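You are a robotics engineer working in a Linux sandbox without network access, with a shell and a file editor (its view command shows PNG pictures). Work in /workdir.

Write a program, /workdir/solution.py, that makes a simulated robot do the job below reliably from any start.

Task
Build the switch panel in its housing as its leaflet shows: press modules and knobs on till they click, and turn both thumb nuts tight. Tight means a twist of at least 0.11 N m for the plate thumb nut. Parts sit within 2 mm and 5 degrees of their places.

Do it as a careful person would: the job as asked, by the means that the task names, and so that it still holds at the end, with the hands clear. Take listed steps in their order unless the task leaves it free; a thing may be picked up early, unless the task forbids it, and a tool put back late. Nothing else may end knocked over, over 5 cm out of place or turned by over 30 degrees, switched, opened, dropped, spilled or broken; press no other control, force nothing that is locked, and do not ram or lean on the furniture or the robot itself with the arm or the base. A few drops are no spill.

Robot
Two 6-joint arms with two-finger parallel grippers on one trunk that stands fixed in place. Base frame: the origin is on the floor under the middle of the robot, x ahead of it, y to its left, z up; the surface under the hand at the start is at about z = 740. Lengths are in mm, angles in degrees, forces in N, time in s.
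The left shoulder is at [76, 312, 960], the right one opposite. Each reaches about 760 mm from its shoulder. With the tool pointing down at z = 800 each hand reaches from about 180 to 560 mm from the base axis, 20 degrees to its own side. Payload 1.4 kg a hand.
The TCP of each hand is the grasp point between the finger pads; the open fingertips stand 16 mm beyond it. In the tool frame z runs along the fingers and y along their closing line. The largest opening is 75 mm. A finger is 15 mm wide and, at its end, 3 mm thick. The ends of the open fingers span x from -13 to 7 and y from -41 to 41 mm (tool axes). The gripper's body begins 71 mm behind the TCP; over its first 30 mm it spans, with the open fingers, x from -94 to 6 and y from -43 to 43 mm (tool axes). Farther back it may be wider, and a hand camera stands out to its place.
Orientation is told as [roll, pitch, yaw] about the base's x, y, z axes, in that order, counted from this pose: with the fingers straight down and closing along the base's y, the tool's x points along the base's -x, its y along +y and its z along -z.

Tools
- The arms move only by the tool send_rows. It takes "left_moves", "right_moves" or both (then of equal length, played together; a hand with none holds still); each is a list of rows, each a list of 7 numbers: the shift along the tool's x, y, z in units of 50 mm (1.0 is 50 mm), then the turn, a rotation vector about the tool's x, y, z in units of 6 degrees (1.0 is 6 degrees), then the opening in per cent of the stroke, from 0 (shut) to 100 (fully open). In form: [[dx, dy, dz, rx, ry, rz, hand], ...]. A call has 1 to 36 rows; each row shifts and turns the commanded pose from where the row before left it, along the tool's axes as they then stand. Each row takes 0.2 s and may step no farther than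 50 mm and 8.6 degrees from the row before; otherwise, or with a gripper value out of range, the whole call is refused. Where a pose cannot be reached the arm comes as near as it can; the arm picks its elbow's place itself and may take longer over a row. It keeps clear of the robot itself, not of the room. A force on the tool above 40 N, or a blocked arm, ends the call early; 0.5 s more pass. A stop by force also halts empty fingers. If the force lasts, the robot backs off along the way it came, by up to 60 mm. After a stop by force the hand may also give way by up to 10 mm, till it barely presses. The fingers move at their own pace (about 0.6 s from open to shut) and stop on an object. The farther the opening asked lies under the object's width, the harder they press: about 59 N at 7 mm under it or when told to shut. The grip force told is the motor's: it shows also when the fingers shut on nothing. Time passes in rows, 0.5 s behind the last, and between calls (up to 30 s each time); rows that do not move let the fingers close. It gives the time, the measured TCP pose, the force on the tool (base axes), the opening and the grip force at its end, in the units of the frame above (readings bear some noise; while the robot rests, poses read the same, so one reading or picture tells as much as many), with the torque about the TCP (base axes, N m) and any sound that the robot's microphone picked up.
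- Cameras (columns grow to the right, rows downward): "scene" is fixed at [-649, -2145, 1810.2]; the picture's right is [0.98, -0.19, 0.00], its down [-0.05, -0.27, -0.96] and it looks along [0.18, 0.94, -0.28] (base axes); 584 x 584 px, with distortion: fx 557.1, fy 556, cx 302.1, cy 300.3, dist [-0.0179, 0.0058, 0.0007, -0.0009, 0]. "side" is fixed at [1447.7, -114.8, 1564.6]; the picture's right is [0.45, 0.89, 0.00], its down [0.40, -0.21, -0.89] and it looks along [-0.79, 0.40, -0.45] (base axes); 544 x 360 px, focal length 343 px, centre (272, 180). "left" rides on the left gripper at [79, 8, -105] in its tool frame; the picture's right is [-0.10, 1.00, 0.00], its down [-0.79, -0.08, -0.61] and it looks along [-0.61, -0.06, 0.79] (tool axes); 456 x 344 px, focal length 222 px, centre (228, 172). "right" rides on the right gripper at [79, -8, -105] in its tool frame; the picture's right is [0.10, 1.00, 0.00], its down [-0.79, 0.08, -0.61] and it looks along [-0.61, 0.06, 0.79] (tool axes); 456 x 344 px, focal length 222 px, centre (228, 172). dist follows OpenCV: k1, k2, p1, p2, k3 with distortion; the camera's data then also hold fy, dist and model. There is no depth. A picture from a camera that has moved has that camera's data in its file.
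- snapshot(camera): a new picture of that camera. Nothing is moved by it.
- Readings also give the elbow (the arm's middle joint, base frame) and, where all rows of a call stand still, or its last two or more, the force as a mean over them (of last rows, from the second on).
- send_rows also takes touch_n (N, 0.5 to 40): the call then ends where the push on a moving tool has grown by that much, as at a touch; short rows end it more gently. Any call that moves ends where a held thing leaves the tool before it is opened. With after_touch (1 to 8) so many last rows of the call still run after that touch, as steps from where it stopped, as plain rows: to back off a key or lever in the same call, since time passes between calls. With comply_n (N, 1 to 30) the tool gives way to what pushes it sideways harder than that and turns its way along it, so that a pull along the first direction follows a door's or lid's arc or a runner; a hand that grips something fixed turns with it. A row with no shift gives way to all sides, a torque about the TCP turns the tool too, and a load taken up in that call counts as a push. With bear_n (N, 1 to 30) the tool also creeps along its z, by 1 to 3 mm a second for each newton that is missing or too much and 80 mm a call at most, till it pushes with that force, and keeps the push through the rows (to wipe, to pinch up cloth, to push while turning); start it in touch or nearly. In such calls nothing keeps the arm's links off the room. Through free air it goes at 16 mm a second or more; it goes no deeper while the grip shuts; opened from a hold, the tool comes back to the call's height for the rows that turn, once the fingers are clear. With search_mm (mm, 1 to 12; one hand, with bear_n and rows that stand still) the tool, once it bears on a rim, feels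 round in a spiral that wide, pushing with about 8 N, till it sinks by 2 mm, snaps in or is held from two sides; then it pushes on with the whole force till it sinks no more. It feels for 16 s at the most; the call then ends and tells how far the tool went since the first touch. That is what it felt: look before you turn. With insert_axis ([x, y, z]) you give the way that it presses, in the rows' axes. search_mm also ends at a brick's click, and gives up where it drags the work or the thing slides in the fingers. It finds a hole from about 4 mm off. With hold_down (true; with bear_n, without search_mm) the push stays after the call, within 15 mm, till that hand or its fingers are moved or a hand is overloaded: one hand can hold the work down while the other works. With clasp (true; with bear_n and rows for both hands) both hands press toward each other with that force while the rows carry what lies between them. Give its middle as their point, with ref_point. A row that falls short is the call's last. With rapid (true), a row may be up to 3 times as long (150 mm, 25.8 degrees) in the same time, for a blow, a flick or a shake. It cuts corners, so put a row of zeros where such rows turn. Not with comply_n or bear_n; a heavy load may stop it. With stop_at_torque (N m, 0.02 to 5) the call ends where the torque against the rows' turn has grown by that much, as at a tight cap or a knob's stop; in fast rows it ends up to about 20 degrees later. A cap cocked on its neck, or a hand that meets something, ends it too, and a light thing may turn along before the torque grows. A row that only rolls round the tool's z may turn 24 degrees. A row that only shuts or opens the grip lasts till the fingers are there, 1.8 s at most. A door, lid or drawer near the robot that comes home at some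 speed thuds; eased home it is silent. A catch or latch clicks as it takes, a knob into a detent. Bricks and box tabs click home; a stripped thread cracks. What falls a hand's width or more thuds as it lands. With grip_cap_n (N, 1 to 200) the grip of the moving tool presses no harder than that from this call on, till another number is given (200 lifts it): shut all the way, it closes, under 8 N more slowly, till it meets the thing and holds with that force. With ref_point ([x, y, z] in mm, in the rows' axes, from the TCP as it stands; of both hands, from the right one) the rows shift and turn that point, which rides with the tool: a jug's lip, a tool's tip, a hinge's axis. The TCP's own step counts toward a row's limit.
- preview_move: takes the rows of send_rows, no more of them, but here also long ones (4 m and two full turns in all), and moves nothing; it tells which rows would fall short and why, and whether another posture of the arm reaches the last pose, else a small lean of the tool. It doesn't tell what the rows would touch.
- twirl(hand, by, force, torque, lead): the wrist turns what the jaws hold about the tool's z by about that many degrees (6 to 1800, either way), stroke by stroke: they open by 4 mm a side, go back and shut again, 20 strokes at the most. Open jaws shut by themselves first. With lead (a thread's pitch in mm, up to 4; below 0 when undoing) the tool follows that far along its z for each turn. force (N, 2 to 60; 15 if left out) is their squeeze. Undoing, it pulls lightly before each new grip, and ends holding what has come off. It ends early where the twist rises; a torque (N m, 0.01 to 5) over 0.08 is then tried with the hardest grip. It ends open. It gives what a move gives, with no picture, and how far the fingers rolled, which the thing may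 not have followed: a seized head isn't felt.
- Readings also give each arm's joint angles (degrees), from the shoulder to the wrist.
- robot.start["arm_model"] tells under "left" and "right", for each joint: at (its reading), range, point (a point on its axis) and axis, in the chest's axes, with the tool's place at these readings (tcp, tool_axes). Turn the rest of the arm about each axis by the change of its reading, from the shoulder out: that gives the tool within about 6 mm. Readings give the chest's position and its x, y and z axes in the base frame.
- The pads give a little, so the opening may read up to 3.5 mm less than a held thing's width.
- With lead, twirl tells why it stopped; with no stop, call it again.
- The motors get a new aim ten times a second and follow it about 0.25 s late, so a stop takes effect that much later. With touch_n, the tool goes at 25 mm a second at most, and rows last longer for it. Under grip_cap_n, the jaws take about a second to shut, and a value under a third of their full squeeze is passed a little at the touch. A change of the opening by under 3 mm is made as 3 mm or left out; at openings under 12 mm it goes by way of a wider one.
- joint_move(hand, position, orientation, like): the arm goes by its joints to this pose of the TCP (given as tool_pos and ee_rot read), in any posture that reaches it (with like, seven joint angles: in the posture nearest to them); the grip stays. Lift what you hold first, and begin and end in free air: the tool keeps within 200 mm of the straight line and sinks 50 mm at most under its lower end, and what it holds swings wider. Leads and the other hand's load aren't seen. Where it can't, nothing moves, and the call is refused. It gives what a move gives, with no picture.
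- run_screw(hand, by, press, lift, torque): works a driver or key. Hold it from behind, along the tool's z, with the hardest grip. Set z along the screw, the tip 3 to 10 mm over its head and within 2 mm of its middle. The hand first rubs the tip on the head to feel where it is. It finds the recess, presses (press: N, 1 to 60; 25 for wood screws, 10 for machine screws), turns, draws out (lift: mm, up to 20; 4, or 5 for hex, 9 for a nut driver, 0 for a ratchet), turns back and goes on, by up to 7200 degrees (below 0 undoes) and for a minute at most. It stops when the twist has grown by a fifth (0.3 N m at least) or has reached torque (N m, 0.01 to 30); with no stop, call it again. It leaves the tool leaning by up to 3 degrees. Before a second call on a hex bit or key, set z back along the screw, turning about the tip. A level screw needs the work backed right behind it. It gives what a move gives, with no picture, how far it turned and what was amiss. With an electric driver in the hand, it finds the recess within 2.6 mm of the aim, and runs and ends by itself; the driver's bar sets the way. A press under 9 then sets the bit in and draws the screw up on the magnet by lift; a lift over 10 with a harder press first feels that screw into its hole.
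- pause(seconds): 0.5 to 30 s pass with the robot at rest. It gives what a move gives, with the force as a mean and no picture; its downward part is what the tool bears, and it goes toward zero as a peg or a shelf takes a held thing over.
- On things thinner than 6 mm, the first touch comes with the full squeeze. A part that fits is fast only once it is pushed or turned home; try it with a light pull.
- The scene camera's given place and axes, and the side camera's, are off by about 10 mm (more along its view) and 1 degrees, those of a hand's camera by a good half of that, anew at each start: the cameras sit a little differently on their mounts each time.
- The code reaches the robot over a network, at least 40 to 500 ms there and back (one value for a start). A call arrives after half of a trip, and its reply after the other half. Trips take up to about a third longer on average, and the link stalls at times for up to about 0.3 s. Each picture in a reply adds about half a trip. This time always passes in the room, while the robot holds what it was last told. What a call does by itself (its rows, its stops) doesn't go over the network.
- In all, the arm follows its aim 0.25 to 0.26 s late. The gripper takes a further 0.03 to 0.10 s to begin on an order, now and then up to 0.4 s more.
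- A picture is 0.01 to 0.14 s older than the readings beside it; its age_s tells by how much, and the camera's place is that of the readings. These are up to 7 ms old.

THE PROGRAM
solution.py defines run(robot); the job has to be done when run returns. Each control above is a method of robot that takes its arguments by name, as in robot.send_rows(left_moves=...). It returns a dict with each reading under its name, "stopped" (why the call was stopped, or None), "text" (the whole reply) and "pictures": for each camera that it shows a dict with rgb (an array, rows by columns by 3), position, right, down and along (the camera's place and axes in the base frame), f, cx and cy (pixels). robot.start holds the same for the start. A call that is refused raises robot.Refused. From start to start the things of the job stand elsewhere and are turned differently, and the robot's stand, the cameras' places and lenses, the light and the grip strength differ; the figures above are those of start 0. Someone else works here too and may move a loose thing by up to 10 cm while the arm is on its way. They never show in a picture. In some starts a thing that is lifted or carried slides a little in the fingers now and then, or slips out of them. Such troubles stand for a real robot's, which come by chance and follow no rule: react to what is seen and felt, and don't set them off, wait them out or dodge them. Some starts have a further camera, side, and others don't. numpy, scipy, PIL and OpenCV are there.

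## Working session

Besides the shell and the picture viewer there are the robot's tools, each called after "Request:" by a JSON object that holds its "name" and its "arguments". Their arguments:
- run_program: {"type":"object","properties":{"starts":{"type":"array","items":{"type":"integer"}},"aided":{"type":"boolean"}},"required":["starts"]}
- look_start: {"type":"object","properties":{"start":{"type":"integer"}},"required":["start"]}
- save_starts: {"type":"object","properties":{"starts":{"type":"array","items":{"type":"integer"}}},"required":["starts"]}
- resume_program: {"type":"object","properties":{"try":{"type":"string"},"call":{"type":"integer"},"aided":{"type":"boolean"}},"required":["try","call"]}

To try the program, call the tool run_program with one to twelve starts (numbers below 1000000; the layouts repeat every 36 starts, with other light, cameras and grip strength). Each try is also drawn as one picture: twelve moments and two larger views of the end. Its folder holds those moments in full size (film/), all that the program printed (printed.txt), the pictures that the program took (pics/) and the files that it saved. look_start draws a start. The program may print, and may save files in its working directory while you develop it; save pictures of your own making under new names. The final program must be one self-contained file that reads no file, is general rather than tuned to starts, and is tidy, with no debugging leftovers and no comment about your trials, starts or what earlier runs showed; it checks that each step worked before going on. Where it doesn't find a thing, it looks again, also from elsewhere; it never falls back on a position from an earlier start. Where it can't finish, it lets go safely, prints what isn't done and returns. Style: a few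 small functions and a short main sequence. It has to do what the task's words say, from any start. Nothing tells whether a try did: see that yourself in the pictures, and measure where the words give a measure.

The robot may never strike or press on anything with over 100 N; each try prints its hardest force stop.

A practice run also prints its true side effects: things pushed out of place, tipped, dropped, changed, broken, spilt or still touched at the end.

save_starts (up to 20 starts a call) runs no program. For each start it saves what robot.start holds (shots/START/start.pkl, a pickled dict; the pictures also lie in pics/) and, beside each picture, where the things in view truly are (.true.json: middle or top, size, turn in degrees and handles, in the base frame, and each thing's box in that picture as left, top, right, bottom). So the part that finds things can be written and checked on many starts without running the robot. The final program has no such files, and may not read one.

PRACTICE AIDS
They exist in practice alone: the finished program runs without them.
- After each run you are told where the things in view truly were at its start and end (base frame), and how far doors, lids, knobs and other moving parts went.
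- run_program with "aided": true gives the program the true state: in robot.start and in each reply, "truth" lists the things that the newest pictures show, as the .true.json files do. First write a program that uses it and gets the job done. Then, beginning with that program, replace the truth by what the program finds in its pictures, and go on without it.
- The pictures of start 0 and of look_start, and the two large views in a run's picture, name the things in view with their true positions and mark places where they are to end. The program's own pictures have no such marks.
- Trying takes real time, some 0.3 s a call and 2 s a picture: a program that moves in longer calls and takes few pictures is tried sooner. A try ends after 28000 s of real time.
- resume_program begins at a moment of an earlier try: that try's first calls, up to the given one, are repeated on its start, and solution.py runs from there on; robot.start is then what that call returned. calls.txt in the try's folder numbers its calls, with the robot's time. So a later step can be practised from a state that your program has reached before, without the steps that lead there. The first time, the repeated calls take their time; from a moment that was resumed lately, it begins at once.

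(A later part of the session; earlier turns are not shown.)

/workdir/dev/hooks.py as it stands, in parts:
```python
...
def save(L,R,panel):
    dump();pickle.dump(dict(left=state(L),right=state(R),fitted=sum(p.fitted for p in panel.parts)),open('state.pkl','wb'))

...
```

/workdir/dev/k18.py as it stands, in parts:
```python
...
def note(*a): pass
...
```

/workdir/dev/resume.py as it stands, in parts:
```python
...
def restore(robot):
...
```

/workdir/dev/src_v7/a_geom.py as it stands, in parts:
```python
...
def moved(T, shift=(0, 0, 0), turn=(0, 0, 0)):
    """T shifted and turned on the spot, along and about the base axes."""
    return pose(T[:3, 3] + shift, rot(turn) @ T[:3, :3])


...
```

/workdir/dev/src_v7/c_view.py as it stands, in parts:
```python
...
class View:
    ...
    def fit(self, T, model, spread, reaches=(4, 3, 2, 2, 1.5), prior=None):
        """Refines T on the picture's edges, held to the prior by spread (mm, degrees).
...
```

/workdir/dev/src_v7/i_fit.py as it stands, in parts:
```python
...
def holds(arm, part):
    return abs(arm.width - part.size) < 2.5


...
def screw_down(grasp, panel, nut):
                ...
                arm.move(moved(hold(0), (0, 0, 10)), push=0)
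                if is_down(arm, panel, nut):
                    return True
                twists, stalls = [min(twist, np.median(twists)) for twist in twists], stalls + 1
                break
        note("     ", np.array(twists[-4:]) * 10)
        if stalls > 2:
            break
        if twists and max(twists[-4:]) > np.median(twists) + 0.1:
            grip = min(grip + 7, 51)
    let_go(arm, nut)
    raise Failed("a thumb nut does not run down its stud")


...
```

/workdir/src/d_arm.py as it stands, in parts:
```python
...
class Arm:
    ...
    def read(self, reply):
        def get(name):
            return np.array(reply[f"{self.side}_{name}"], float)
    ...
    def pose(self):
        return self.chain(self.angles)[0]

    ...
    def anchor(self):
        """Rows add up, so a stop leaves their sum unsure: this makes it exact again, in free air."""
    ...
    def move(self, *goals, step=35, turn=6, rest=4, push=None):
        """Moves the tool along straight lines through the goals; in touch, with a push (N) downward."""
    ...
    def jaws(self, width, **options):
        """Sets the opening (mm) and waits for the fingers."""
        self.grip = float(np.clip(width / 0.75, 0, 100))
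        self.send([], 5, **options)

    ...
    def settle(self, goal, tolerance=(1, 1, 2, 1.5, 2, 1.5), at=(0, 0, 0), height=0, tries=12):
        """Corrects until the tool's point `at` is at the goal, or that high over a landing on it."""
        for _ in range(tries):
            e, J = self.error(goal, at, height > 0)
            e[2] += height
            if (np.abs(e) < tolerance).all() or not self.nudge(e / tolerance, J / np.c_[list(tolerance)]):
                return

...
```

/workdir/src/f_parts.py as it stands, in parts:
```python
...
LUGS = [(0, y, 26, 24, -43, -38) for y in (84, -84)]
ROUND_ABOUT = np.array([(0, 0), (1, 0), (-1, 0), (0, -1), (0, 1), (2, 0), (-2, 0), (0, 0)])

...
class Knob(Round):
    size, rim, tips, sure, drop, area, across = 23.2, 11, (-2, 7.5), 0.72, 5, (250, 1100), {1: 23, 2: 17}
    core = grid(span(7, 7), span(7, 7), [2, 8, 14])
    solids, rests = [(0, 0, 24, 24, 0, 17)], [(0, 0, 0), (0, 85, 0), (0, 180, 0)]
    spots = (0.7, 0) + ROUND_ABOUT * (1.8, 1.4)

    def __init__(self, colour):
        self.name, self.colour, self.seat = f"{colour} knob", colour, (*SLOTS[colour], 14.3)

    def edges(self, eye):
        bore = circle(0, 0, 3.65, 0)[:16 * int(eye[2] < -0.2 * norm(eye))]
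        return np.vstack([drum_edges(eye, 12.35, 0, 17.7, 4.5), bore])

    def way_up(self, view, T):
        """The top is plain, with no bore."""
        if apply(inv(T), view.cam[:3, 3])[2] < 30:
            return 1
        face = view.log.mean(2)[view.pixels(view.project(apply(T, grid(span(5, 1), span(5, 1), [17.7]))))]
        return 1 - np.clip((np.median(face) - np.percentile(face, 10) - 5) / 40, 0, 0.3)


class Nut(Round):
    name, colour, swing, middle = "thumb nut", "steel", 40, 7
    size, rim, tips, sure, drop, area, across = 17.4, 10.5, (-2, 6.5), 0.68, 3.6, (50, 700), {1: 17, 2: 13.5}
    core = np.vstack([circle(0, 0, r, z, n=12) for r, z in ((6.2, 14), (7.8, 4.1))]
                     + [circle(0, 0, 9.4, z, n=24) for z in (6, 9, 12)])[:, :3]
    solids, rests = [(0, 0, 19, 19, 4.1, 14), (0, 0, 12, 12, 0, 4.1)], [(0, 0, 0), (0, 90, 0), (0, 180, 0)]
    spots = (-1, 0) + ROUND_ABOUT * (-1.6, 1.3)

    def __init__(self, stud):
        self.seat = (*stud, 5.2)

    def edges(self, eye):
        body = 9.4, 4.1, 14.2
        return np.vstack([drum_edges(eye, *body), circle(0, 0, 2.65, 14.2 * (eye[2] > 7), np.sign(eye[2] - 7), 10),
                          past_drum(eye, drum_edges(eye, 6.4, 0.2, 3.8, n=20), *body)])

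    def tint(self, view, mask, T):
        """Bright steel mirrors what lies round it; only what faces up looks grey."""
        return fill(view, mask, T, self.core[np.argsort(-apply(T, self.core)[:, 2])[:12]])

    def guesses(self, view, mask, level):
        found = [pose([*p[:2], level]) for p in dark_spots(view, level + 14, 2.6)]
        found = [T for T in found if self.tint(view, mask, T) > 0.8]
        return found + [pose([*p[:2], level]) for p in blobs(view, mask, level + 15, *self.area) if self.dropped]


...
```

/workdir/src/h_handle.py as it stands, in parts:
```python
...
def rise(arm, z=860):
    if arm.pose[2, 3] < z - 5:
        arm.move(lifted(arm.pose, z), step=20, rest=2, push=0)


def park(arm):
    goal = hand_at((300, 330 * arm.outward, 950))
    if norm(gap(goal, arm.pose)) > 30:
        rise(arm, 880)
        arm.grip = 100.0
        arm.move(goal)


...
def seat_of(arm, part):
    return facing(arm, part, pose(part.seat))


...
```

View /workdir/runs/049_start3042/film.png

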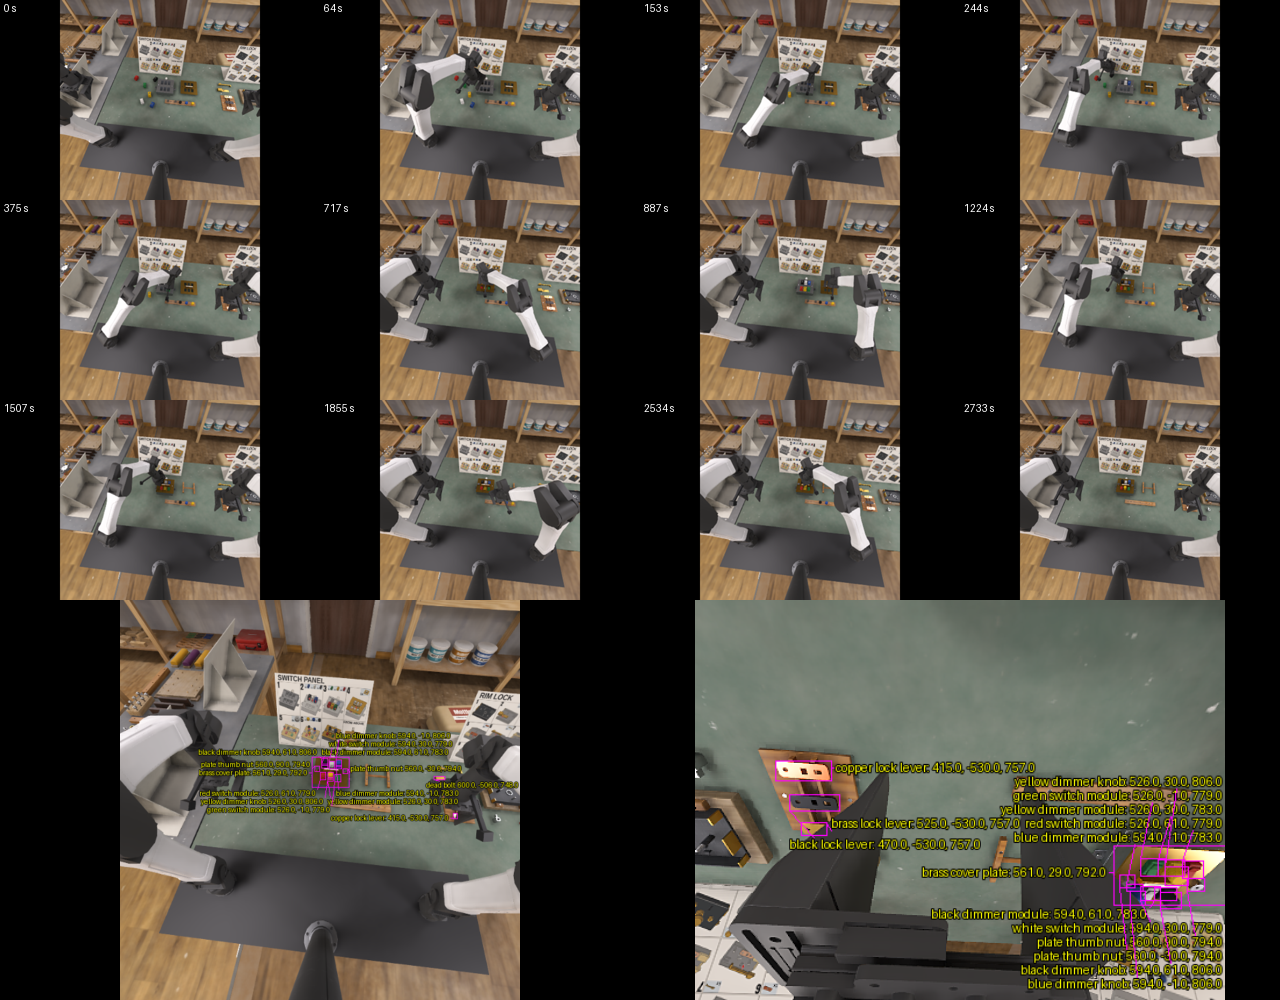

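```bash
cd /workdir/runs; awk '$1>=500 && $1<=1200' 049_start3042/notes.txt | grep -v "stir [1-5]" | cut -c1-190 | head -110; grep calibrated 049_start3042/notes.txt; grep mount 049_start3042/notes.txt
```

```text
 501  46   ['heard: snap']
 501  46  press 18 [-1.2 0.5 -2.8 0.3 0.1 -0.4] [1.2 -2. 16.5] {'snap'}
 507  46 pressed -2.84 [1.3 -0.3 1.1 0.2 -0.4 -0.3] {'snap'}
 512  46 ===== cover plate
 523  47 rehearse 0.73 [2.3 -4.1 0.1 0.1 0.2 -0.3] [1.6 0. 1.2 0.6 0.2 0.2]
 523  48 rehearse 0.72 [-0.1 0.1 -0. 0.1 0.2 -0. ] [1.7 0.1 1.2 0.6 0.2 0.2]
 530  49 spot 40 0.30 [1.6 2.6 2.4 -0.1 -0.2 0.4] 0.23
 539  50 spot 23 0.27 [-0.4 -0.3 -1.6 0. 0. -0.1] 0.23
 550  51 spot 9 0.22 [0.3 -1.8 -0.4 -0. 0. -0.3] 0.23
 560  51 down 1 [-0.7 0.6 -0.1 -0.6 0.2 -0.2] tilt 38.00
 560  52 spot 8 0.13 [-0.4 0.4 0.1 0. -0. 0.2] 0.23
 560  52 settle 0
 569  52 shut right 69.50
 576  53 measure 0.86 [-0.2 0.1 0.4 -0.3 0.1 -0.1] off [-3.8 -5.8 19.3 -0.9 1.5 0. ]
 589  54 measure 0.87 [0.1 0. -0. -0. -0. 0. ] off [1.2 1. 17. 0.2 -0.9 0.2]
 604  54 settled -0.00 0.00 6 8 [0.3 0.5 16.8 0.2 -1. -0.3]
 605  54  landed [0.2 0.5 1.6 0.1 -0.9 -0.3]
 607  54  stir 0 [-0.1 -0.3 0.1 -0.1 -0.9 -0.3]
 626  54  stir 6 [3.3 -0.3 1. -0.1 -1.7 -0.6]
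 630  55 measure 0.88 [-0. 0. 0. -0. 0. 0.] off [0.1 0.6 18.3 0. -0.8 -0.2]
 630  55 settled -1.30 0.00 1 0 [0.1 0.6 18.3 0. -0.8 -0.2]
 633  55  landed [-0.5 0.1 1.6 -0.1 -0.6 -0.2]
 635  55  stir 0 [-0.9 -0.3 0.1 -0.2 -0.5 -0.2]
 654  55  stir 6 [2.6 -0.3 1. -0.2 -1.4 -0.6]
 657  56 measure 0.85 [-0. -0. 0. 0. 0. -0.] off [3.3 1.6 20.3 0.1 -1.2 -0.1]
 665  56 settled 1.30 0.00 1 4 [2. 0.5 18.2 -0.1 -0.9 -0.1]
 667  56  landed [1.8 0.3 1.1 -0.2 -0.8 -0.1]
 668  56  stir 0 [1.6 0.1 0.3 -0.3 -0.7 -0.1]
 688  56  stir 6 [3.1 0.1 0.7 -0.2 -1.1 -0.2]
 697  57 measure 0.89 [0. 0. 0.1 0. 0.1 -0. ] off [1. -0.6 16.7 -0. -0.8 -0. ]
 697  57 settled -0.00 -1.40 3 0 [1. -0.6 16.7 -0. -0.8 -0. ]
 699  57  landed [-0. -1.4 1. -0.2 -0.5 -0. ]
 701  57  stir 0 [-0.3 -1.6 0.1 -0.3 -0.4 -0.1]
 720  57  stir 6 [3.2 -1.4 0.8 -0.2 -1.4 -0.4]
 724  58 measure 0.88 [-0. -0. 0. 0. 0. 0.] off [2.1 2.8 19.8 0.6 -0.7 0. ]
 726  58 settled -0.00 1.40 1 1 [1.5 2.4 19.6 0.5 -0.4 0. ]
 728  58  landed [-0.2 1.1 1.1 0.2 -0. 0. ]
 730  58  stir 0 [-0.6 0.8 0.3 0.1 0. 0. ]
 749  58  stir 6 [3.3 -0.1 0.9 -0.2 -0.9 -0.4]
 771  59 measure 0.88 [-0. 0. 0. -0.1 0. -0. ] off [-1.1 0.7 17.8 0.2 -1.1 0.1]
 775  59 settled -2.60 0.00 11 2 [-1.6 0.9 18.8 0.4 -1. -0.1]
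 777  59  landed [-3.1 -0.3 1.5 0.1 -0.6 -0.1]
 779  59  stir 0 [-3.6 -0.6 0.3 0. -0.5 -0.1]
 798  59  stir 6 [2.7 -1.2 1. -0.1 -1.9 -0.6]
 804  60 measure 0.88 [0. 0. 0. 0. 0. 0.] off [4.1 1.6 19.2 -0.1 -0.9 -0.2]
 806  60 settled 2.60 0.00 2 1 [3.8 0.8 19.5 -0.5 -0.8 0.2]
 808  60  landed [2.5 -0.2 1.7 -0.6 -0.6 0.2]
 810  60  stir 0 [2.3 -0.4 0.9 -0.8 -0.5 0.2]
 829  60  stir 6 [3.3 0.8 0.8 -0.3 -0.5 -0.1]
 839  61 measure 0.86 [0. -0. 0. 0. 0.1 -0.1] off [0.8 0.2 17.4 0. -0.2 -0.1]
 847  61 settled -0.00 0.00 5 4 [1.1 0.6 17.2 0.4 -0.8 0. ]
 849  61  landed [0.6 0.2 1.7 0.4 -0.8 0. ]
 851  61  stir 0 [0.5 -0.2 0.4 0.3 -0.8 0. ]
 870  61  stir 6 [3.3 -1.6 0.7 -0.2 -1.5 -0.3]
 890  61 ===== cover plate
 895  62 rehearse 0.74 [1. 0.3 0.1 0.3 0.1 -0.2] [1.4 0.7 1.5 1.2 -0.5 0.1]
 895  63 rehearse 0.74 [0. 0.1 0.1 0.2 -0.1 -0. ] [1.3 0.7 1.3 1.1 -0.5 0.1]
 903  64 spot 40 0.30 [0.4 0.5 0.1 -0.1 0.2 0.4] 0.22
 911  65 spot 23 0.26 [-0.3 -1.3 -1.6 0. 0. -0.1] 0.22
 924  66 spot 9 0.23 [0.2 0.5 1.4 0. -0. 0. ] 0.22
 933  66 down 0 [0.1 0.1 0.4 -1. 0.2 -0.4] tilt 38.00
 933  67 spot 8 0.21 [-0.9 -0.2 -1.7 -0. 0. -0. ] 0.22
 943  67 settle 2
 945  67 shut right 69.40
 952  68 measure 0.87 [-0.4 -0.1 0.9 -0.2 0. -0. ] off [-1.3 -5.4 22.6 -1. 1.2 -0.1]
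 956  69 measure 0.85 [-0.1 -0. 0. -0. -0.5 -0. ] off [0.3 0.2 17.3 0.1 -0.4 -0.1]
 960  69 settled -0.00 0.00 1 2 [0.5 0.5 18. -0. -0.5 0.2]
 962  69  landed [-0.3 -0.2 0.9 -0.3 -0.2 0.2]
 964  69  stir 0 [-0.8 -0.5 -0.1 -0.4 -0. 0.2]
 983  69  stir 6 [1.7 -0.6 0.6 -0.3 -0.6 -0.3]
 987  70 measure 0.86 [0. 0. 0.1 0. 0. -0. ] off [-0.3 1.2 17.3 0.3 -0. -0.2]
 990  70 settled -1.30 0.00 1 1 [-0.4 0.7 18.1 -0. -0. 0.3]
 992  70  landed [-1.7 -0.3 0.8 -0.3 0.3 0.3]
 993  70  stir 0 [-1.9 -0.3 0. -0.3 0.4 0.3]
1013  70  stir 6 [1.7 -0.8 0.5 -0.3 -0.3 -0.3]
1020  71 measure 0.91 [0. 0. 0. -0. 0. 0.] off [2.7 1.5 17.5 0.3 -0.6 0.2]
1022  71 settled 1.30 0.00 3 1 [2.2 1.1 18. 0.2 -0.5 0.2]
1025  71  landed [1. 0.2 0.9 -0.1 -0.1 0.2]
1026  71  stir 0 [0.5 -0.2 0.1 -0.2 -0.1 0.2]
1046  71  stir 6 [2.5 0. 0.4 -0.2 -0.5 0.1]
1051  72 measure 0.88 [0. -0. -0. -0. 0.1 -0. ] off [1.6 -0.3 18.4 -0. -0.4 -0.2]
1063  72 settled -0.00 -1.40 2 6 [0.4 -1. 17.8 -0.3 -0.1 0. ]
1064  72  landed [-0.3 -1.6 1.4 -0.5 0.2 0. ]
1066  72  stir 0 [-1. -2.1 0.3 -0.6 0.2 0. ]
1086  72  stir 6 [2.1 -0.9 0.5 -0.3 -0.5 -0.3]
1089  73 measure 0.88 [0. -0. 0. 0. 0. -0.] off [1.6 2.7 18.5 0.3 -0.4 0.3]
1096  73 settled -0.00 1.40 1 3 [1.1 2.1 16.8 0.1 -0.6 -0. ]
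1098  73  landed [0.8 1.7 1.2 -0. -0.5 -0.1]
1099  73  stir 0 [0.2 1.3 0.1 -0.1 -0.4 -0.1]
1118  73  stir 6 [2.3 1. 0.4 -0.2 -0.9 -0.3]
1141  74 measure 0.88 [-0.1 -0. 0. -0.1 0.1 0. ] off [-2. 0.4 17.1 0.7 -1.2 0.1]
1141  74 settled -2.60 0.00 99 0 [-2. 0.4 17.1 0.7 -1.2 0.1]
1144  74  landed [-3.2 0.5 1.8 0.5 -1. 0.1]
1146  74  stir 0 [-3.5 0.2 0.5 0.4 -0.9 0.1]
1165  74  stir 6 [-1.4 -0. -7.9 0.2 -1.4 0. ]
1167  74  press 5 [-3.5 0.5 0.1 -0.2 -0.1 0.2] [-11.9 -8.7 3.9] set()
1169  74  press 9 [-4.2 1.2 -0.8 -0.1 0.2 0.3] [-10.5 -8.4 4.6] set()
1177  74 pressed -1.92 [-2.9 1.9 2.3 -0. -0.1 0.3] set()
1183  74 ===== thumb nut
1194  75 spot 40 0.23 [2.7 -1.1 1.2 -0.1 0.2 0.1] 0.25
1197  76 spot 23 0.21 [0.5 -0.6 -0.7 -0. 0. -0. ] 0.25
  27   4 calibrated right 5 [-0. 0.3 -0.4 0.8 0.2 -0.2] [559.2 32.5 783. ] 0.59
  84  14 calibrated left 5 [0. 0.3 -0.3 0.3 -1.5 -2.5] [561.1 23.4 783. ] -0.60
   2  -1 mount 0.94
  59   9 mount 0.94
```

```bash
cd /workdir/runs; awk '$1>=1100 && $1<=1350' 049_start3039/notes.txt | cut -c1-150 | head -70; echo; grep -A45 "===== thumb" 049_start3048/notes.txt | grep -v "stroke\|^ *[0-9]* *[0-9]*  *\[" | head -48| cut -c1-190; awk '$1>=2010 && $1<=2075' 049_start3048/notes.txt | cut -c1-190
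```

```text
1100  62   [1.3 1.5 1.3 1.5]
1118  62  stroke 30 16.60 [-0.8 -4.4 0. -0.5 0.2 -0.2] [1.5 1.1 1. ] [-0.1 -0.3 -0.1]
1119  62   [1.2 1.3 0.9 1. ]
1138  62  stroke 30 16.70 [-1.2 -3.1 -0.1 0. 0.3 -0.3] [1.5 1.1 1. ] [-0.1 -0.3 -0.1]
1139  62   [1.4 1.6 1.6 1.1]
1159  62  stroke 30 16.90 [-0.6 -4.3 -0.9 -0.4 0. 0.7] [1.5 1.1 1. ] [-0.1 -0.3 -0. ]
1160  62   [1.7 3. 0.9 2.9]
1177  62 STOP stopped in row 6 (left hand): the held thing left the tool; the commanded pose is now the measured one [-0.8 -0.4 0.5]
1177  62  stroke 37 0.00 [5.2 -8. 6.3 -1.1 -1.2 19.8] [1.5 1.1 1. ] [-0.1 -0.3 -0. ]
1178  62   [0.9 2.9 1. 4.6]
1193  62 STOP stopped in row 5 (left hand): the held thing left the tool; the commanded pose is now the measured one [-0.3 -0.4 0.5]
1193  62  stroke 44 0.00 [6.2 -7.7 5.1 -1.9 -1.7 42.5] [1.5 1.1 1. ] [-0.1 -0.3 -0. ]
1194  62   [2.9 1. 4.6 1.6]
1207  62 STOP stopped in row 7 (left hand): the held thing left the tool; the commanded pose is now the measured one [-0.1 -1. -0.2]
1207  62  stroke 51 0.00 [6.4 -4. 5.7 -1.7 -1.5 60.5] [1.5 1.1 1. ] [-0.1 -0.3 -0. ]
1208  62   [2.9 1. 4.6 1.6]
1222  62 STOP stopped in row 7 (left hand): the held thing left the tool; the commanded pose is now the measured one [0.6 -0.3 -0.3]
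1222  62  stroke 51 0.00 [5.4 -3.9 7.2 -1.6 -1.7 60.6] [1.5 1.1 1. ] [-0.1 -0.3 -0. ]
1224  62   [2.9 1. 4.6 1.6]
1237  62 STOP stopped in row 7 (left hand): the held thing left the tool; the commanded pose is now the measured one [0.2 -0.5 -0.8]
1237  62  stroke 51 0.00 [6.1 -3.8 5.8 -1.5 -1.7 60.9] [1.5 1.1 1. ] [-0.1 -0.3 -0. ]
1238  62   [2.9 1. 4.6 1.6]
1252  62 STOP stopped in row 7 (left hand): the held thing left the tool; the commanded pose is now the measured one [-0.3 -0.2 -0.1]
1252  62  stroke 51 0.00 [6.7 -4.5 5.3 -1.9 -1.8 60.6] [1.5 1.1 1. ] [-0.1 -0.3 -0. ]
1253  62   [2.9 1. 4.6 1.6]
1267  62 STOP stopped in row 7 (left hand): the held thing left the tool; the commanded pose is now the measured one [0.8 -0.5 -0.3]
1267  62  stroke 51 0.00 [5.6 -4.8 6.8 -2.1 -1.5 60.6] [1.5 1.1 1. ] [-0.1 -0.3 -0. ]
1268  62   [2.9 1. 4.6 1.6]
1283  62 STOP stopped in row 7 (left hand): the held thing left the tool; the commanded pose is now the measured one [0.5 -1.1 -0.8]
1283  62  stroke 51 0.00 [5.6 -5.2 6.5 -2.3 -1.3 60.3] [1.5 1.1 1. ] [-0.1 -0.3 -0. ]
1284  62   [2.9 1. 4.6 1.6]
1298  62 STOP stopped in row 7 (left hand): the held thing left the tool; the commanded pose is now the measured one [-0.1 0.5 -0.8]
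1298  62  stroke 51 0.40 [5.8 -5.3 6.2 -2. -1.2 60.6] [1.5 1.1 1. ] [-0.1 -0.3 -0. ]
1299  62   [2.9 1. 4.6 1.6]
1313  62 STOP stopped in row 7 (left hand): the held thing left the tool; the commanded pose is now the measured one [-0.2 0. -0.5]
1313  62  stroke 51 0.00 [5.8 -5.1 6.5 -2. -1.2 60.7] [1.5 1.1 1. ] [-0.1 -0.3 -0. ]
1314  62   [2.9 1. 4.6 1.6]
1328  62 STOP stopped in row 7 (left hand): the held thing left the tool; the commanded pose is now the measured one [0.3 -0.3 -0.5]
1328  62  stroke 51 0.00 [5.6 -5.3 7. -2.2 -1.4 60.4] [1.5 1.1 1. ] [-0.1 -0.3 -0. ]
1329  62   [2.9 1. 4.6 1.6]
1342  62  tight [1.7 3. 0.9 2.9 1. 4.6 1.6 3.7]
1349  63 is_down 0.84 0.76 [-0.2 -0.2 -0.3 -0.2 -0.3 -0. ]
1349  63  axis 0.30 -0.43

 588  53 ===== thumb nut
 599  54 spot 40 0.21 [3.1 1.5 3.1 -0.2 0.2 0.4] 0.25
 602  55 spot 23 0.24 [0.1 -0.1 -0.2 -0. 0. -0. ] 0.25
 609  55 down 1 [1. -0.8 3.5 0.3 0.6 0.2] tilt 32.00
 612  56 spot 8 0.25 [-1.1 0. -0.8 -0. -0. -0.1] 0.25
 618  56 settle 3
 621  56 shut left 17.70
 627  57 measure 0.92 [0. -0.1 0.1 -0. -0.1 -0. ] 0.76 [1.3 -3.3 -0.9 -0.4 -0. -0.4] off [-5.3 4.3 24.8 0.9 0.5 0.3]
 637  58 measure 0.96 [-0. -0.1 -0.1 -0. 0. -0. ] 0.75 [0.4 -0. 1.9 -0.4 -0.2 -0.1] off [0.8 -0.4 14.6 -0.4 0.3 -0.3]
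 651  58 settled -1.00 0.00 4 7 [0.4 0.1 14.9 -0.5 0.4 0.1]
 653  58  landed [0.5 0.1 2.9 -0.5 0.4 0.1]
 654  58  peck [-1.4 0.1 -2.3 -0.5 1. 0.1]
 654  59 measure 0.88 [0. -0.1 0.1 -0. 0.1 0. ] 0.72 [-0.7 1.2 -3.2 -0.2 0. 0.1] off [1.2 -0.6 11.2 -0.7 0.9 0.1]
 654  59  axis 0.57 12.01
 657  60 measure 0.94 [-0.1 0.1 0.1 0. 0.1 -0. ] 0.70 [1.3 1.5 0.3 -0.3 -0.3 0.2] off [-0.1 -0.9 16.4 0.2 -0.1 -0.1]
 667  60 settled -2.60 0.00 0 5 [-1.1 -0.2 13.7 0.4 -0.3 0.1]
 669  60  landed [-1.6 -0.4 1.2 0.4 -0.2 0.1]
 671  60  peck [-3.3 -0.3 -2.6 0.4 0.3 0.1]
 671  61 measure 0.98 [0.1 -0. -0. 0. 0.1 -0. ] 0.70 [-1.4 0.4 -3.6 -0.3 0.1 -0.1] off [-0.4 -0.2 11.5 0.3 -0. 0.2]
 671  61  axis 0.22 11.30
 678  62 measure 0.92 [0.1 -0.1 -0.1 0. 0.1 0. ] 0.72 [-1.2 0.1 -1.7 -0.3 -0. -0.1] off [5.3 0.3 19. 0.3 -0.7 0.1]
 691  62 settled 0.60 0.00 2 7 [2.6 -0.2 15.3 0.3 -0.1 -0.2]
 693  62  landed [0.4 -0.2 -0.4 0.3 0.6 -0.2]
 695  62  peck [0. -0.2 -1.2 0.3 0.8 -0.2]
 695  63 measure 0.88 [0. -0.1 0. -0. 0.1 0. ] 0.71 [-0.4 -0. -1.9 -0.3 0.1 -0. ] off [1.8 -0. 11.2 0.2 0.7 -0.1]
 695  63  axis 0.05 12.31
 700  64 measure 0.87 [-0. 0.1 0.1 0. -0. 0. ] 0.72 [0.4 -0.4 -0.7 -0.4 -0.1 0. ] off [2.2 -0.7 17.1 0.2 -0.5 -0.1]
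 704  64 settled -1.00 -1.30 1 2 [0.4 -1.3 15.7 -0.1 -0.4 0.4]
 706  64  landed [-1.2 -1.2 0.4 -0.1 0.1 0.4]
 707  64  peck [-1.3 -1.2 -0.4 -0.1 0.2 0.4]
 707  65 measure 0.92 [0. -0.1 0. 0. 0.1 -0. ] 0.71 [-0.5 0.5 -1.3 -0.3 0.1 -0.1] off [0.6 -1.7 11.5 -0.2 0. 0.4]
 707  65  axis 1.65 11.91
 716  66 measure 0.90 [-0.2 0.2 0.1 0.1 0. 0. ] 0.73 [0.1 0.9 0.5 -0.3 -0.1 0. ] off [2.5 1.3 16.8 0.6 -0.4 0.2]
 727  66 settled -1.00 1.30 3 6 [-0.1 1.3 14.6 0.5 -0.1 0.1]
 729  66  landed [-1.3 1.4 -0.2 0.5 0.3 0.2]
 731  66  peck [-1.7 1.3 -1. 0.4 0.5 0.1]
 731  67 measure 0.96 [0.1 -0. -0.1 0.1 0.1 0. ] 0.68 [-0.9 -0.4 -2.1 -0.3 0.1 -0.1] off [0.2 1.9 11.4 0.4 0.3 0.2]
 731  67  axis 1.93 11.48
 736  68 measure 0.92 [0.1 -0.1 -0.1 0. 0.1 -0. ] 0.68 [0.6 -0.2 1. -0.4 -0.1 -0.1] off [-0.6 0.5 14.8 0.2 -0.7 0.1]
 747  68 settled -4.20 0.00 1 6 [-3.4 0.1 14.6 0. -0.4 0.2]
 749  68  landed [-5.4 0.1 -2.5 0. 0.2 0.2]
 751  68  peck [-5.2 0.1 -6.7 0. 0.4 0.2]
 751  69 measure 0.96 [0. 0. 0.1 -0. -0. 0. ] 0.65 [-1.2 -0.1 -2.6 -0.3 0.1 0. ] off [-2.7 0.8 6.1 -0.1 0.2 0.3]
 751  69  axis 0.69 4.51
--
1331  70 ===== thumb nut
1339  71 spot 40 0.18 [4.4 -36.3 1.4 -0.2 -0.1 -4. ] 0.22
1342  72 spot 23 0.20 [0.5 -0.5 -2.2 0. -0. -0.1] 0.22
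2014  80 spot 8 0.24 [-2.3 -0.2 0.5 0. -0. 0. ] 0.29
2017  80 settle 1
2019  80 shut right 22.40
2026  81 measure 0.97 [0.7 0.7 0.7 -0. 0. 0. ] 0.88 [-0.4 0.1 -0.5 0.3 0. 0. ] off [-0.8 2.2 24.5 -0.1 0. 0.5]
2031  82 measure 0.93 [0. -0.1 0.1 -0. -0. -0. ] 0.84 [0.2 -0.3 -0.1 0.3 -0.1 -0.1] off [1.8 0.9 15.8 -0.3 0.1 0. ]
2035  82 settled 0.70 0.00 1 2 [2.4 -0.4 16.6 -0.7 0. -0.2]
2037  82  landed [0.2 -0.4 -1.8 -0.7 0.8 -0.2]
2038  82  peck [-0.2 0.3 -8.6 -0.5 1.2 -0.1]
2038  83 measure 0 [0. 0. 0. 0. 0. 0.] 0.88 [-0.8 -0.4 -0.3 0.3 0. 0.1] off [0.3 0.6 2.2 -0.4 1.1 0. ]
2038  83  axis 0.53 2.39
2041  83  press 8 [0.9 1.3 3.3 -0.1 -0.2 -0. ] [8. 5.9 2. ] set()
2044  83  press 13 [-0.1 1.8 1.8 0.1 -0.1 -0. ] [4.2 4.2 6.8] set()
2046  83   ['heard: snap']
2046  83  press 18 [-1.8 1.8 -0.4 0.1 0.1 -0. ] [4.8 2.8 9.6] {'snap'}
2052  83 pressed -0.40 [0.8 1.9 2.4 0.1 -0.5 -0. ] {'snap'}
2058  83 ===== blue knob
2068  84 spot 40 0.26 [-1.2 -0.7 4.1 0.1 0.1 -0.1] 0.09
2071  85 spot 23 0.26 [-1. 0.4 1.4 0. 0. -0.1] 0.09
```

```bash
cd /workdir/dev; cat > n13.py <<'E'
import glob,re,collections,numpy as np
R=collections.defaultdict(list)
for r in sorted(glob.glob('../runs/0[34][0-9]*')):
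    n=int(r[8:11])
    if n not in (39,40,41,49): continue
    L=open(r+'/notes.txt').read().split('\n');kind=None;tries=[];side=''
    for l in L:
        w=l.split()
        if len(w)<3: continue
        if w[2]=='=====': kind=w[4] if w[4]!='nut' else 'nut';tries=[];done=False
        if w[2]=='shut': side=w[3][0]
        if w[2]=='settled': tries.append((float(w[3]),float(w[4])))
        if w[2] in('stir','peck'): last=[float(x) for x in re.findall(r'-?\d+\.?\d*',l[l.index('['):])]
        if w[2] in('press','stroke') and not done: done=True;R[kind].append((side,len(tries),tries[-1],last[:2],r[-4:]))
for k,v in R.items():
    for s in 'lr':
        u=[x for x in v if x[0]==s]
        if not u: continue
        P=np.array([x[3] for x in u])
        print(k,s,len(u),'tries',sorted(collections.Counter(x[1] for x in u).items()),'entered at mean',P.mean(0).round(1),'sd',P.std(0).round(1),'min',P.min(0),'max',P.max(0))
        print('     ',[(x[4],x[1],x[2]) for x in u if x[1]>2])
E
python n13.py
```

```text
module l 167 tries [(1, 166), (2, 1)] entered at mean [-0.2  0.4] sd [0.8 0.4] min [-2.  -0.9] max [2.4 1.3]
      []
module r 8 tries [(1, 8)] entered at mean [ 0.6 -0.3] sd [0.9 0.4] min [-0.6 -1.2] max [2.4 0.1]
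      []
plate r 29 tries [(1, 22), (2, 3), (4, 1), (5, 2), (6, 1)] entered at mean [-1.  -0.8] sd [0.7 0.6] min [-2.3 -1.9] max [0.7 1.3]
      [('2022', 4, (0.5, 0.7)), ('2030', 5, (-0.0, 1.4)), ('2046', 5, (-0.0, 1.4)), ('3042', 6, (-2.6, 0.0))]
nut l 35 tries [(1, 17), (2, 9), (3, 7), (4, 1), (6, 1)] entered at mean [-3.2  0.2] sd [0.8 0.3] min [-5.2 -0.6] max [-2.1  0.8]
      [('2022', 3, (-2.0, -0.0)), ('2041', 3, (-2.0, -0.0)), ('2041', 3, (-2.0, -0.0)), ('2017', 3, (-2.0, 0.0)), ('2027', 3, (-2.0, 0.0)), ('2033', 3, (-2.0, 0.0)), ('2033', 4, (0.0, -1.4)), ('2045', 3, (-2.0, 0.0)), ('3048', 6, (-4.2, 0.0))]
nut r 22 tries [(1, 20), (2, 1), (3, 1)] entered at mean [-2.7  0.1] sd [0.6 0.2] min [-4.2 -0.2] max [-1.8  0.6]
      [('2017', 3, (-2.0, 0.0))]
knob l 47 tries [(1, 38), (2, 3), (3, 3), (4, 3)] entered at mean [-1.5  0. ] sd [0.7 0.3] min [-3.  -1.1] max [0.1 0.5]
      [('2022', 4, (-0.0, -1.4)), ('2032', 4, (0.7, -1.4)), ('2071', 3, (-1.1, 0.0)), ('3036', 3, (-1.1, 0.0)), ('3039', 4, (0.7, -1.4)), ('3047', 3, (-1.1, 0.0))]
knob r 37 tries [(1, 29), (2, 8)] entered at mean [-0.2  0. ] sd [0.8 0.2] min [-2.1 -0.4] max [1.3 0.4]
      []
```

```bash
cd /workdir/dev; cp -r ../src src_v8; cat > /tmp/ed.py <<'E'
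import sys;sys.path.insert(0,'/workdir/dev')
from sub import sub as S
def sub(p,a,b): S('src/'+p+'.py',(a,b))
sub('f_parts','(2, 0), (-2, 0), (0, 0)])','(2, 0), (-2, 0), (1, 1), (1, -1), (3, 0)])')
sub('f_parts','spots = (0.7, 0) + ROUND_ABOUT * (1.8, 1.4)','spots = (0.4, 0) + ROUND_ABOUT * (-1.6, 1.4)')
sub('f_parts','spots = (-1, 0) + ROUND_ABOUT * (-1.6, 1.3)','spots = (-1.7, 0) + ROUND_ABOUT * (-1.4, 1.3)')
sub('i_fit','''        if twists and max(twists[-4:]) > np.median(twists) + 0.1:
''','''        if not holds(arm, nut):    # a hard grip can squeeze the fingers off the nut
            grip = max(grip - 7, 30)
        elif twists and max(twists[-4:]) > np.median(twists) + 0.1:
''')
E
python /tmp/ed.py; cat > m7.py <<'E'
def run(robot):
    *arms,panel=restore(robot)
    try:
        part=next(p for p in panel.parts if not p.fitted)
        fit(arms, panel, part)
    except Failed as problem:
        print("Not done:", problem)
    finally:
        save(*arms, panel)
    for arm in arms:
        park(arm)
E
cp ../src/f_parts.py /tmp/f_new.py; cp src_v8/f_parts.py ../src/f_parts.py; python resume.py 049_start3039 m7.py 7; cp /tmp/f_new.py ../src/f_parts.py
```

```text
307 570.5 s send_rows
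```

Request:
{"name": "resume_program", "arguments": {"try": "049_start3039", "call": 307}}

```text
start 3039: the program ran to its end; ended at 1156 s after 289 calls; force stops 0; side effects: none; picture: runs/050_start3039/film.png
truly, at the start (base frame, mm): brass cover plate middle [590.0, -185.0, 760.0], turned -90.0 degrees; black dimmer module middle [573.0, 234.0, 764.0], turned -108.0 degrees; white switch module middle [480.0, 179.0, 760.0], turned -62.0 degrees; blue dimmer module middle [394.0, 148.0, 764.0], turned -93.0 degrees; red switch module middle [528.0, 334.0, 760.0], turned -67.0 degrees; yellow dimmer module middle [603.0, 163.0, 764.0], turned -96.0 degrees; green switch module middle [492.0, 275.0, 760.0], turned -102.0 degrees; plate thumb nut middle [434.0, -21.0, 755.0], turned -88.0 degrees; plate thumb nut middle [425.0, -58.0, 755.0], turned -90.0 degrees; black dimmer knob middle [425.0, -110.0, 756.0], turned -90.0 degrees; blue dimmer knob middle [425.0, -162.0, 756.0], turned -90.0 degrees; yellow dimmer knob middle [425.0, -214.0, 756.0], turned -90.0 degrees; water pipe leaflet middle [420.0, 696.0, 873.0], turned 180.0 degrees
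truly, at the end (base frame, mm): brass cover plate middle [560.0, 30.0, 792.0], turned -90.0 degrees; black dimmer module middle [594.0, 61.0, 783.0], turned -91.0 degrees; white switch module middle [594.0, 30.0, 779.0], turned -90.0 degrees; blue dimmer module middle [594.0, -1.0, 783.0], turned -90.0 degrees; red switch module middle [526.0, 61.0, 779.0], turned -90.0 degrees; yellow dimmer module middle [526.0, 30.0, 783.0], turned -90.0 degrees; green switch module middle [526.0, -1.0, 779.0], turned -91.0 degrees; plate thumb nut middle [560.0, 90.0, 794.0], turned -81.0 degrees; plate thumb nut middle [425.0, -58.0, 755.0], turned -90.0 degrees; black dimmer knob middle [425.0, -110.0, 756.0], turned -90.0 degrees; blue dimmer knob middle [425.0, -162.0, 756.0], turned -90.0 degrees; yellow dimmer knob middle [425.0, -214.0, 756.0], turned -90.0 degrees; copper lock lever middle [415.0, -530.0, 757.0], turned -90.0 degrees; black lock lever middle [470.0, -530.0, 757.0], turned -90.0 degrees; brass lock lever middle [525.0, -530.0, 757.0], turned -90.0 degrees; dead bolt middle [600.0, -506.0, 748.0], turned -90.0 degrees
```

```bash
cd /workdir/runs; tail -32 050_start3039/notes.txt | cut -c1-150
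```

```text
 852   7   [1.1 1.2 1.3 1.2]
 871   7  stroke 30 16.70 [-0.9 -3.3 -0.3 -0.1 0.1 -0.4] [1.5 0.9 1. ] [-0.3 -0.4 -0.2]
 872   7   [1. 1.2 1.5 1.5]
 890   7  stroke 30 16.70 [-1.4 -3.7 0.1 -0.1 0.2 -0.2] [1.5 0.9 1. ] [-0.3 -0.4 -0.2]
 891   7   [1.5 1. 1.1 1.4]
 908   7  stroke 30 16.70 [-1.2 -3.2 0.1 0.2 -0. -0.5] [1.5 0.9 1. ] [-0.3 -0.4 -0.2]
 910   7   [1.2 1.1 1.5 1.6]
 928   7  stroke 30 16.70 [-1.1 -3.8 0.2 -0.1 -0. -0.2] [1.5 0.9 1. ] [-0.3 -0.4 -0.2]
 929   7   [1.8 1.3 1.5 1.2]
 947   7  stroke 30 16.70 [-1.1 -3.8 -0.1 0.1 0.1 -0.3] [1.5 0.9 1. ] [-0.3 -0.4 -0.2]
 948   7   [1.2 1.4 1.2 1.4]
 967   7  stroke 30 16.70 [-1.1 -3.5 -0.2 0.1 0.3 -0.5] [1.5 0.9 1. ] [-0.3 -0.4 -0.2]
 968   7   [1.5 0.8 1.5 0.9]
 986   7  stroke 30 16.70 [-1.2 -3.1 -0.2 -0.2 0.1 -0.3] [1.5 0.9 1. ] [-0.3 -0.4 -0.2]
 987   7   [1.4 1.5 1.2 1.5]
1005   7  stroke 30 16.70 [-0.9 -4.2 -0.7 -0. 0. -0.2] [1.5 0.9 1. ] [-0.3 -0.4 -0.2]
1006   7   [0.9 1.3 1.3 1.1]
1024   7  stroke 30 16.70 [-1.1 -3.9 -0.6 -0.2 -0.1 -0.5] [1.5 0.9 1. ] [-0.3 -0.4 -0.2]
1025   7   [1.2 0.8 1.5 1.5]
1045   7  stroke 30 17.50 [-2.2 -1.3 -0.5 0.1 0.6 -0.3] [1.5 0.9 0.9] [-0.3 -0.4 -0.3]
1047   7   [1.7 1.6 1.3 1.4]
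1065   7  stroke 30 17.90 [-1.6 -3. -0.4 -0.1 0.3 0.1] [1.5 0.9 0.9] [-0.3 -0.4 -0.3]
1066   7   [1.2 1. 1. 1.4]
1085   7  stroke 30 17.80 [-2.3 -1.4 -0. 0.2 0.5 0.3] [1.5 0.9 0.9] [-0.3 -0.4 -0.3]
1086   7   [1.7 0.7 1.4 1.1]
1105   7  stroke 30 16.60 [-1.3 -3.8 0.6 -0.2 0.2 -0.3] [1.5 0.9 0.9] [-0.3 -0.4 -0.3]
1106   7   [1.2 1.4 1.2 1.6]
1125   7  stroke 30 17.00 [-2.3 -1.2 -1.3 0. 0.5 1.3] [1.5 0.9 0.9] [-0.3 -0.4 -0.3]
1126   7   [1.4 1.4 2.2 4.5]
1140   7  tight [1.2 1.6 1.4 1.4 2.2 4.5 0.5 4.3]
1146   8 is_down 0.78 0.74 [-0.1 0.2 -0.3 -0.2 -0.3 0.3]
1146   8  axis 0.11 -0.34
```

```bash
cd /workdir/dev; diff -r src_v8 ../src; cat > m8.py <<'E'
def nut_truth(arm):
    T=arm.robot.snapshot(camera=arm.side).get('truth',[])
    return [(t['centre'],t['yaw']) for t in T if 'thumb' in t['name'] and t['centre'][2]>780]
_stroke=stroke;COUNT=[0]
def stroke(arm,nut,hold,grip):
    COUNT[0]+=1;KEEP[:]=[arm,hold]
    for t in _stroke(arm,nut,hold,grip):
        if COUNT[0]>22: note('TW',t,nut_truth(arm))
        yield t
KEEP=[]
def undo(nut):
    arm,hold=KEEP
    arm.move(moved(hold(0),(0,0,20)),push=0)
    for k in range(3):
        arm.jaws(nut.size+15);arm.anchor()
        arm.move(*map(hold,range(30 if k else 0,-41,-10)),push=0)
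        arm.settle(hold(-40),(2,2,2.5,3,3,4),tries=5)
        note('BEFORE',nut_truth(arm));arm.jaws(0,grip_cap_n=44)
        for a in range(-35,41,5):
            arm.move(hold(a),push=1,turn=5.1,rest=2)
            note('UNDO',a,arm.moment[2]+np.cross(arm.pose[:3,3]-seat_of(arm,nut)[:3,3],arm.force)[2]/1000,arm.width,nut_truth(arm))
        arm.move(arm.pose,push=0,rest=1)
    arm.jaws(nut.size+15);rise(arm)
def run(robot):
    *arms,panel=restore(robot)
    try:
        part=next(p for p in panel.parts if not p.fitted)
        fit(arms, panel, part)
        undo(part)
    except Failed as problem:
        print("Not done:", problem)
    finally:
        save(*arms, panel)
    for arm in arms:
        park(arm)
E
python resume.py 049_start3039 m8.py 7
```

```text
diff -r src_v8/f_parts.py ../src/f_parts.py
11c11
< ROUND_ABOUT = np.array([(0, 0), (1, 0), (-1, 0), (0, -1), (0, 1), (2, 0), (-2, 0), (0, 0)])
---
> ROUND_ABOUT = np.array([(0, 0), (1, 0), (-1, 0), (0, -1), (0, 1), (2, 0), (-2, 0), (1, 1), (1, -1), (3, 0)])
171c171
<     spots = (0.7, 0) + ROUND_ABOUT * (1.8, 1.4)
---
>     spots = (0.4, 0) + ROUND_ABOUT * (-1.6, 1.4)
194c194
<     spots = (-1, 0) + ROUND_ABOUT * (-1.6, 1.3)
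---
>     spots = (-1.7, 0) + ROUND_ABOUT * (-1.4, 1.3)
diff -r src_v8/i_fit.py ../src/i_fit.py
212c212,214
<         if twists and max(twists[-4:]) > np.median(twists) + 0.1:
---
>         if not holds(arm, nut):    # a hard grip can squeeze the fingers off the nut
>             grip = max(grip - 7, 30)
>         elif twists and max(twists[-4:]) > np.median(twists) + 0.1:
307 570.5 s send_rows
```

Request:
{"name": "resume_program", "arguments": {"try": "049_start3039", "call": 307, "aided": true}}

```text
start 3039: the program ran to its end; ended at 1255 s after 398 calls; force stops 0; side effects: none; picture: runs/051_start3039/film.png
truly, at the start (base frame, mm): brass cover plate middle [590.0, -185.0, 760.0], turned -90.0 degrees; black dimmer module middle [573.0, 234.0, 764.0], turned -108.0 degrees; white switch module middle [480.0, 179.0, 760.0], turned -62.0 degrees; blue dimmer module middle [394.0, 148.0, 764.0], turned -93.0 degrees; red switch module middle [528.0, 334.0, 760.0], turned -67.0 degrees; yellow dimmer module middle [603.0, 163.0, 764.0], turned -96.0 degrees; green switch module middle [492.0, 275.0, 760.0], turned -102.0 degrees; plate thumb nut middle [434.0, -21.0, 755.0], turned -88.0 degrees; plate thumb nut middle [425.0, -58.0, 755.0], turned -90.0 degrees; black dimmer knob middle [425.0, -110.0, 756.0], turned -90.0 degrees; blue dimmer knob middle [425.0, -162.0, 756.0], turned -90.0 degrees; yellow dimmer knob middle [425.0, -214.0, 756.0], turned -90.0 degrees; water pipe leaflet middle [420.0, 696.0, 873.0], turned 180.0 degrees
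truly, at the end (base frame, mm): brass cover plate middle [560.0, 29.0, 792.0], turned -90.0 degrees; black dimmer module middle [594.0, 61.0, 783.0], turned -91.0 degrees; white switch module middle [594.0, 30.0, 779.0], turned -90.0 degrees; blue dimmer module middle [594.0, -1.0, 783.0], turned -90.0 degrees; red switch module middle [526.0, 61.0, 779.0], turned -90.0 degrees; yellow dimmer module middle [526.0, 30.0, 783.0], turned -90.0 degrees; green switch module middle [526.0, -1.0, 779.0], turned -91.0 degrees; plate thumb nut middle [560.0, 90.0, 795.0], turned 173.0 degrees; plate thumb nut middle [425.0, -58.0, 755.0], turned -90.0 degrees; black dimmer knob middle [425.0, -110.0, 756.0], turned -90.0 degrees; blue dimmer knob middle [425.0, -162.0, 756.0], turned -90.0 degrees; yellow dimmer knob middle [425.0, -214.0, 756.0], turned -90.0 degrees; copper lock lever middle [415.0, -530.0, 757.0], turned -90.0 degrees; black lock lever middle [470.0, -530.0, 757.0], turned -90.0 degrees; brass lock lever middle [525.0, -530.0, 757.0], turned -90.0 degrees; dead bolt middle [600.0, -506.0, 748.0], turned -90.0 degrees
```

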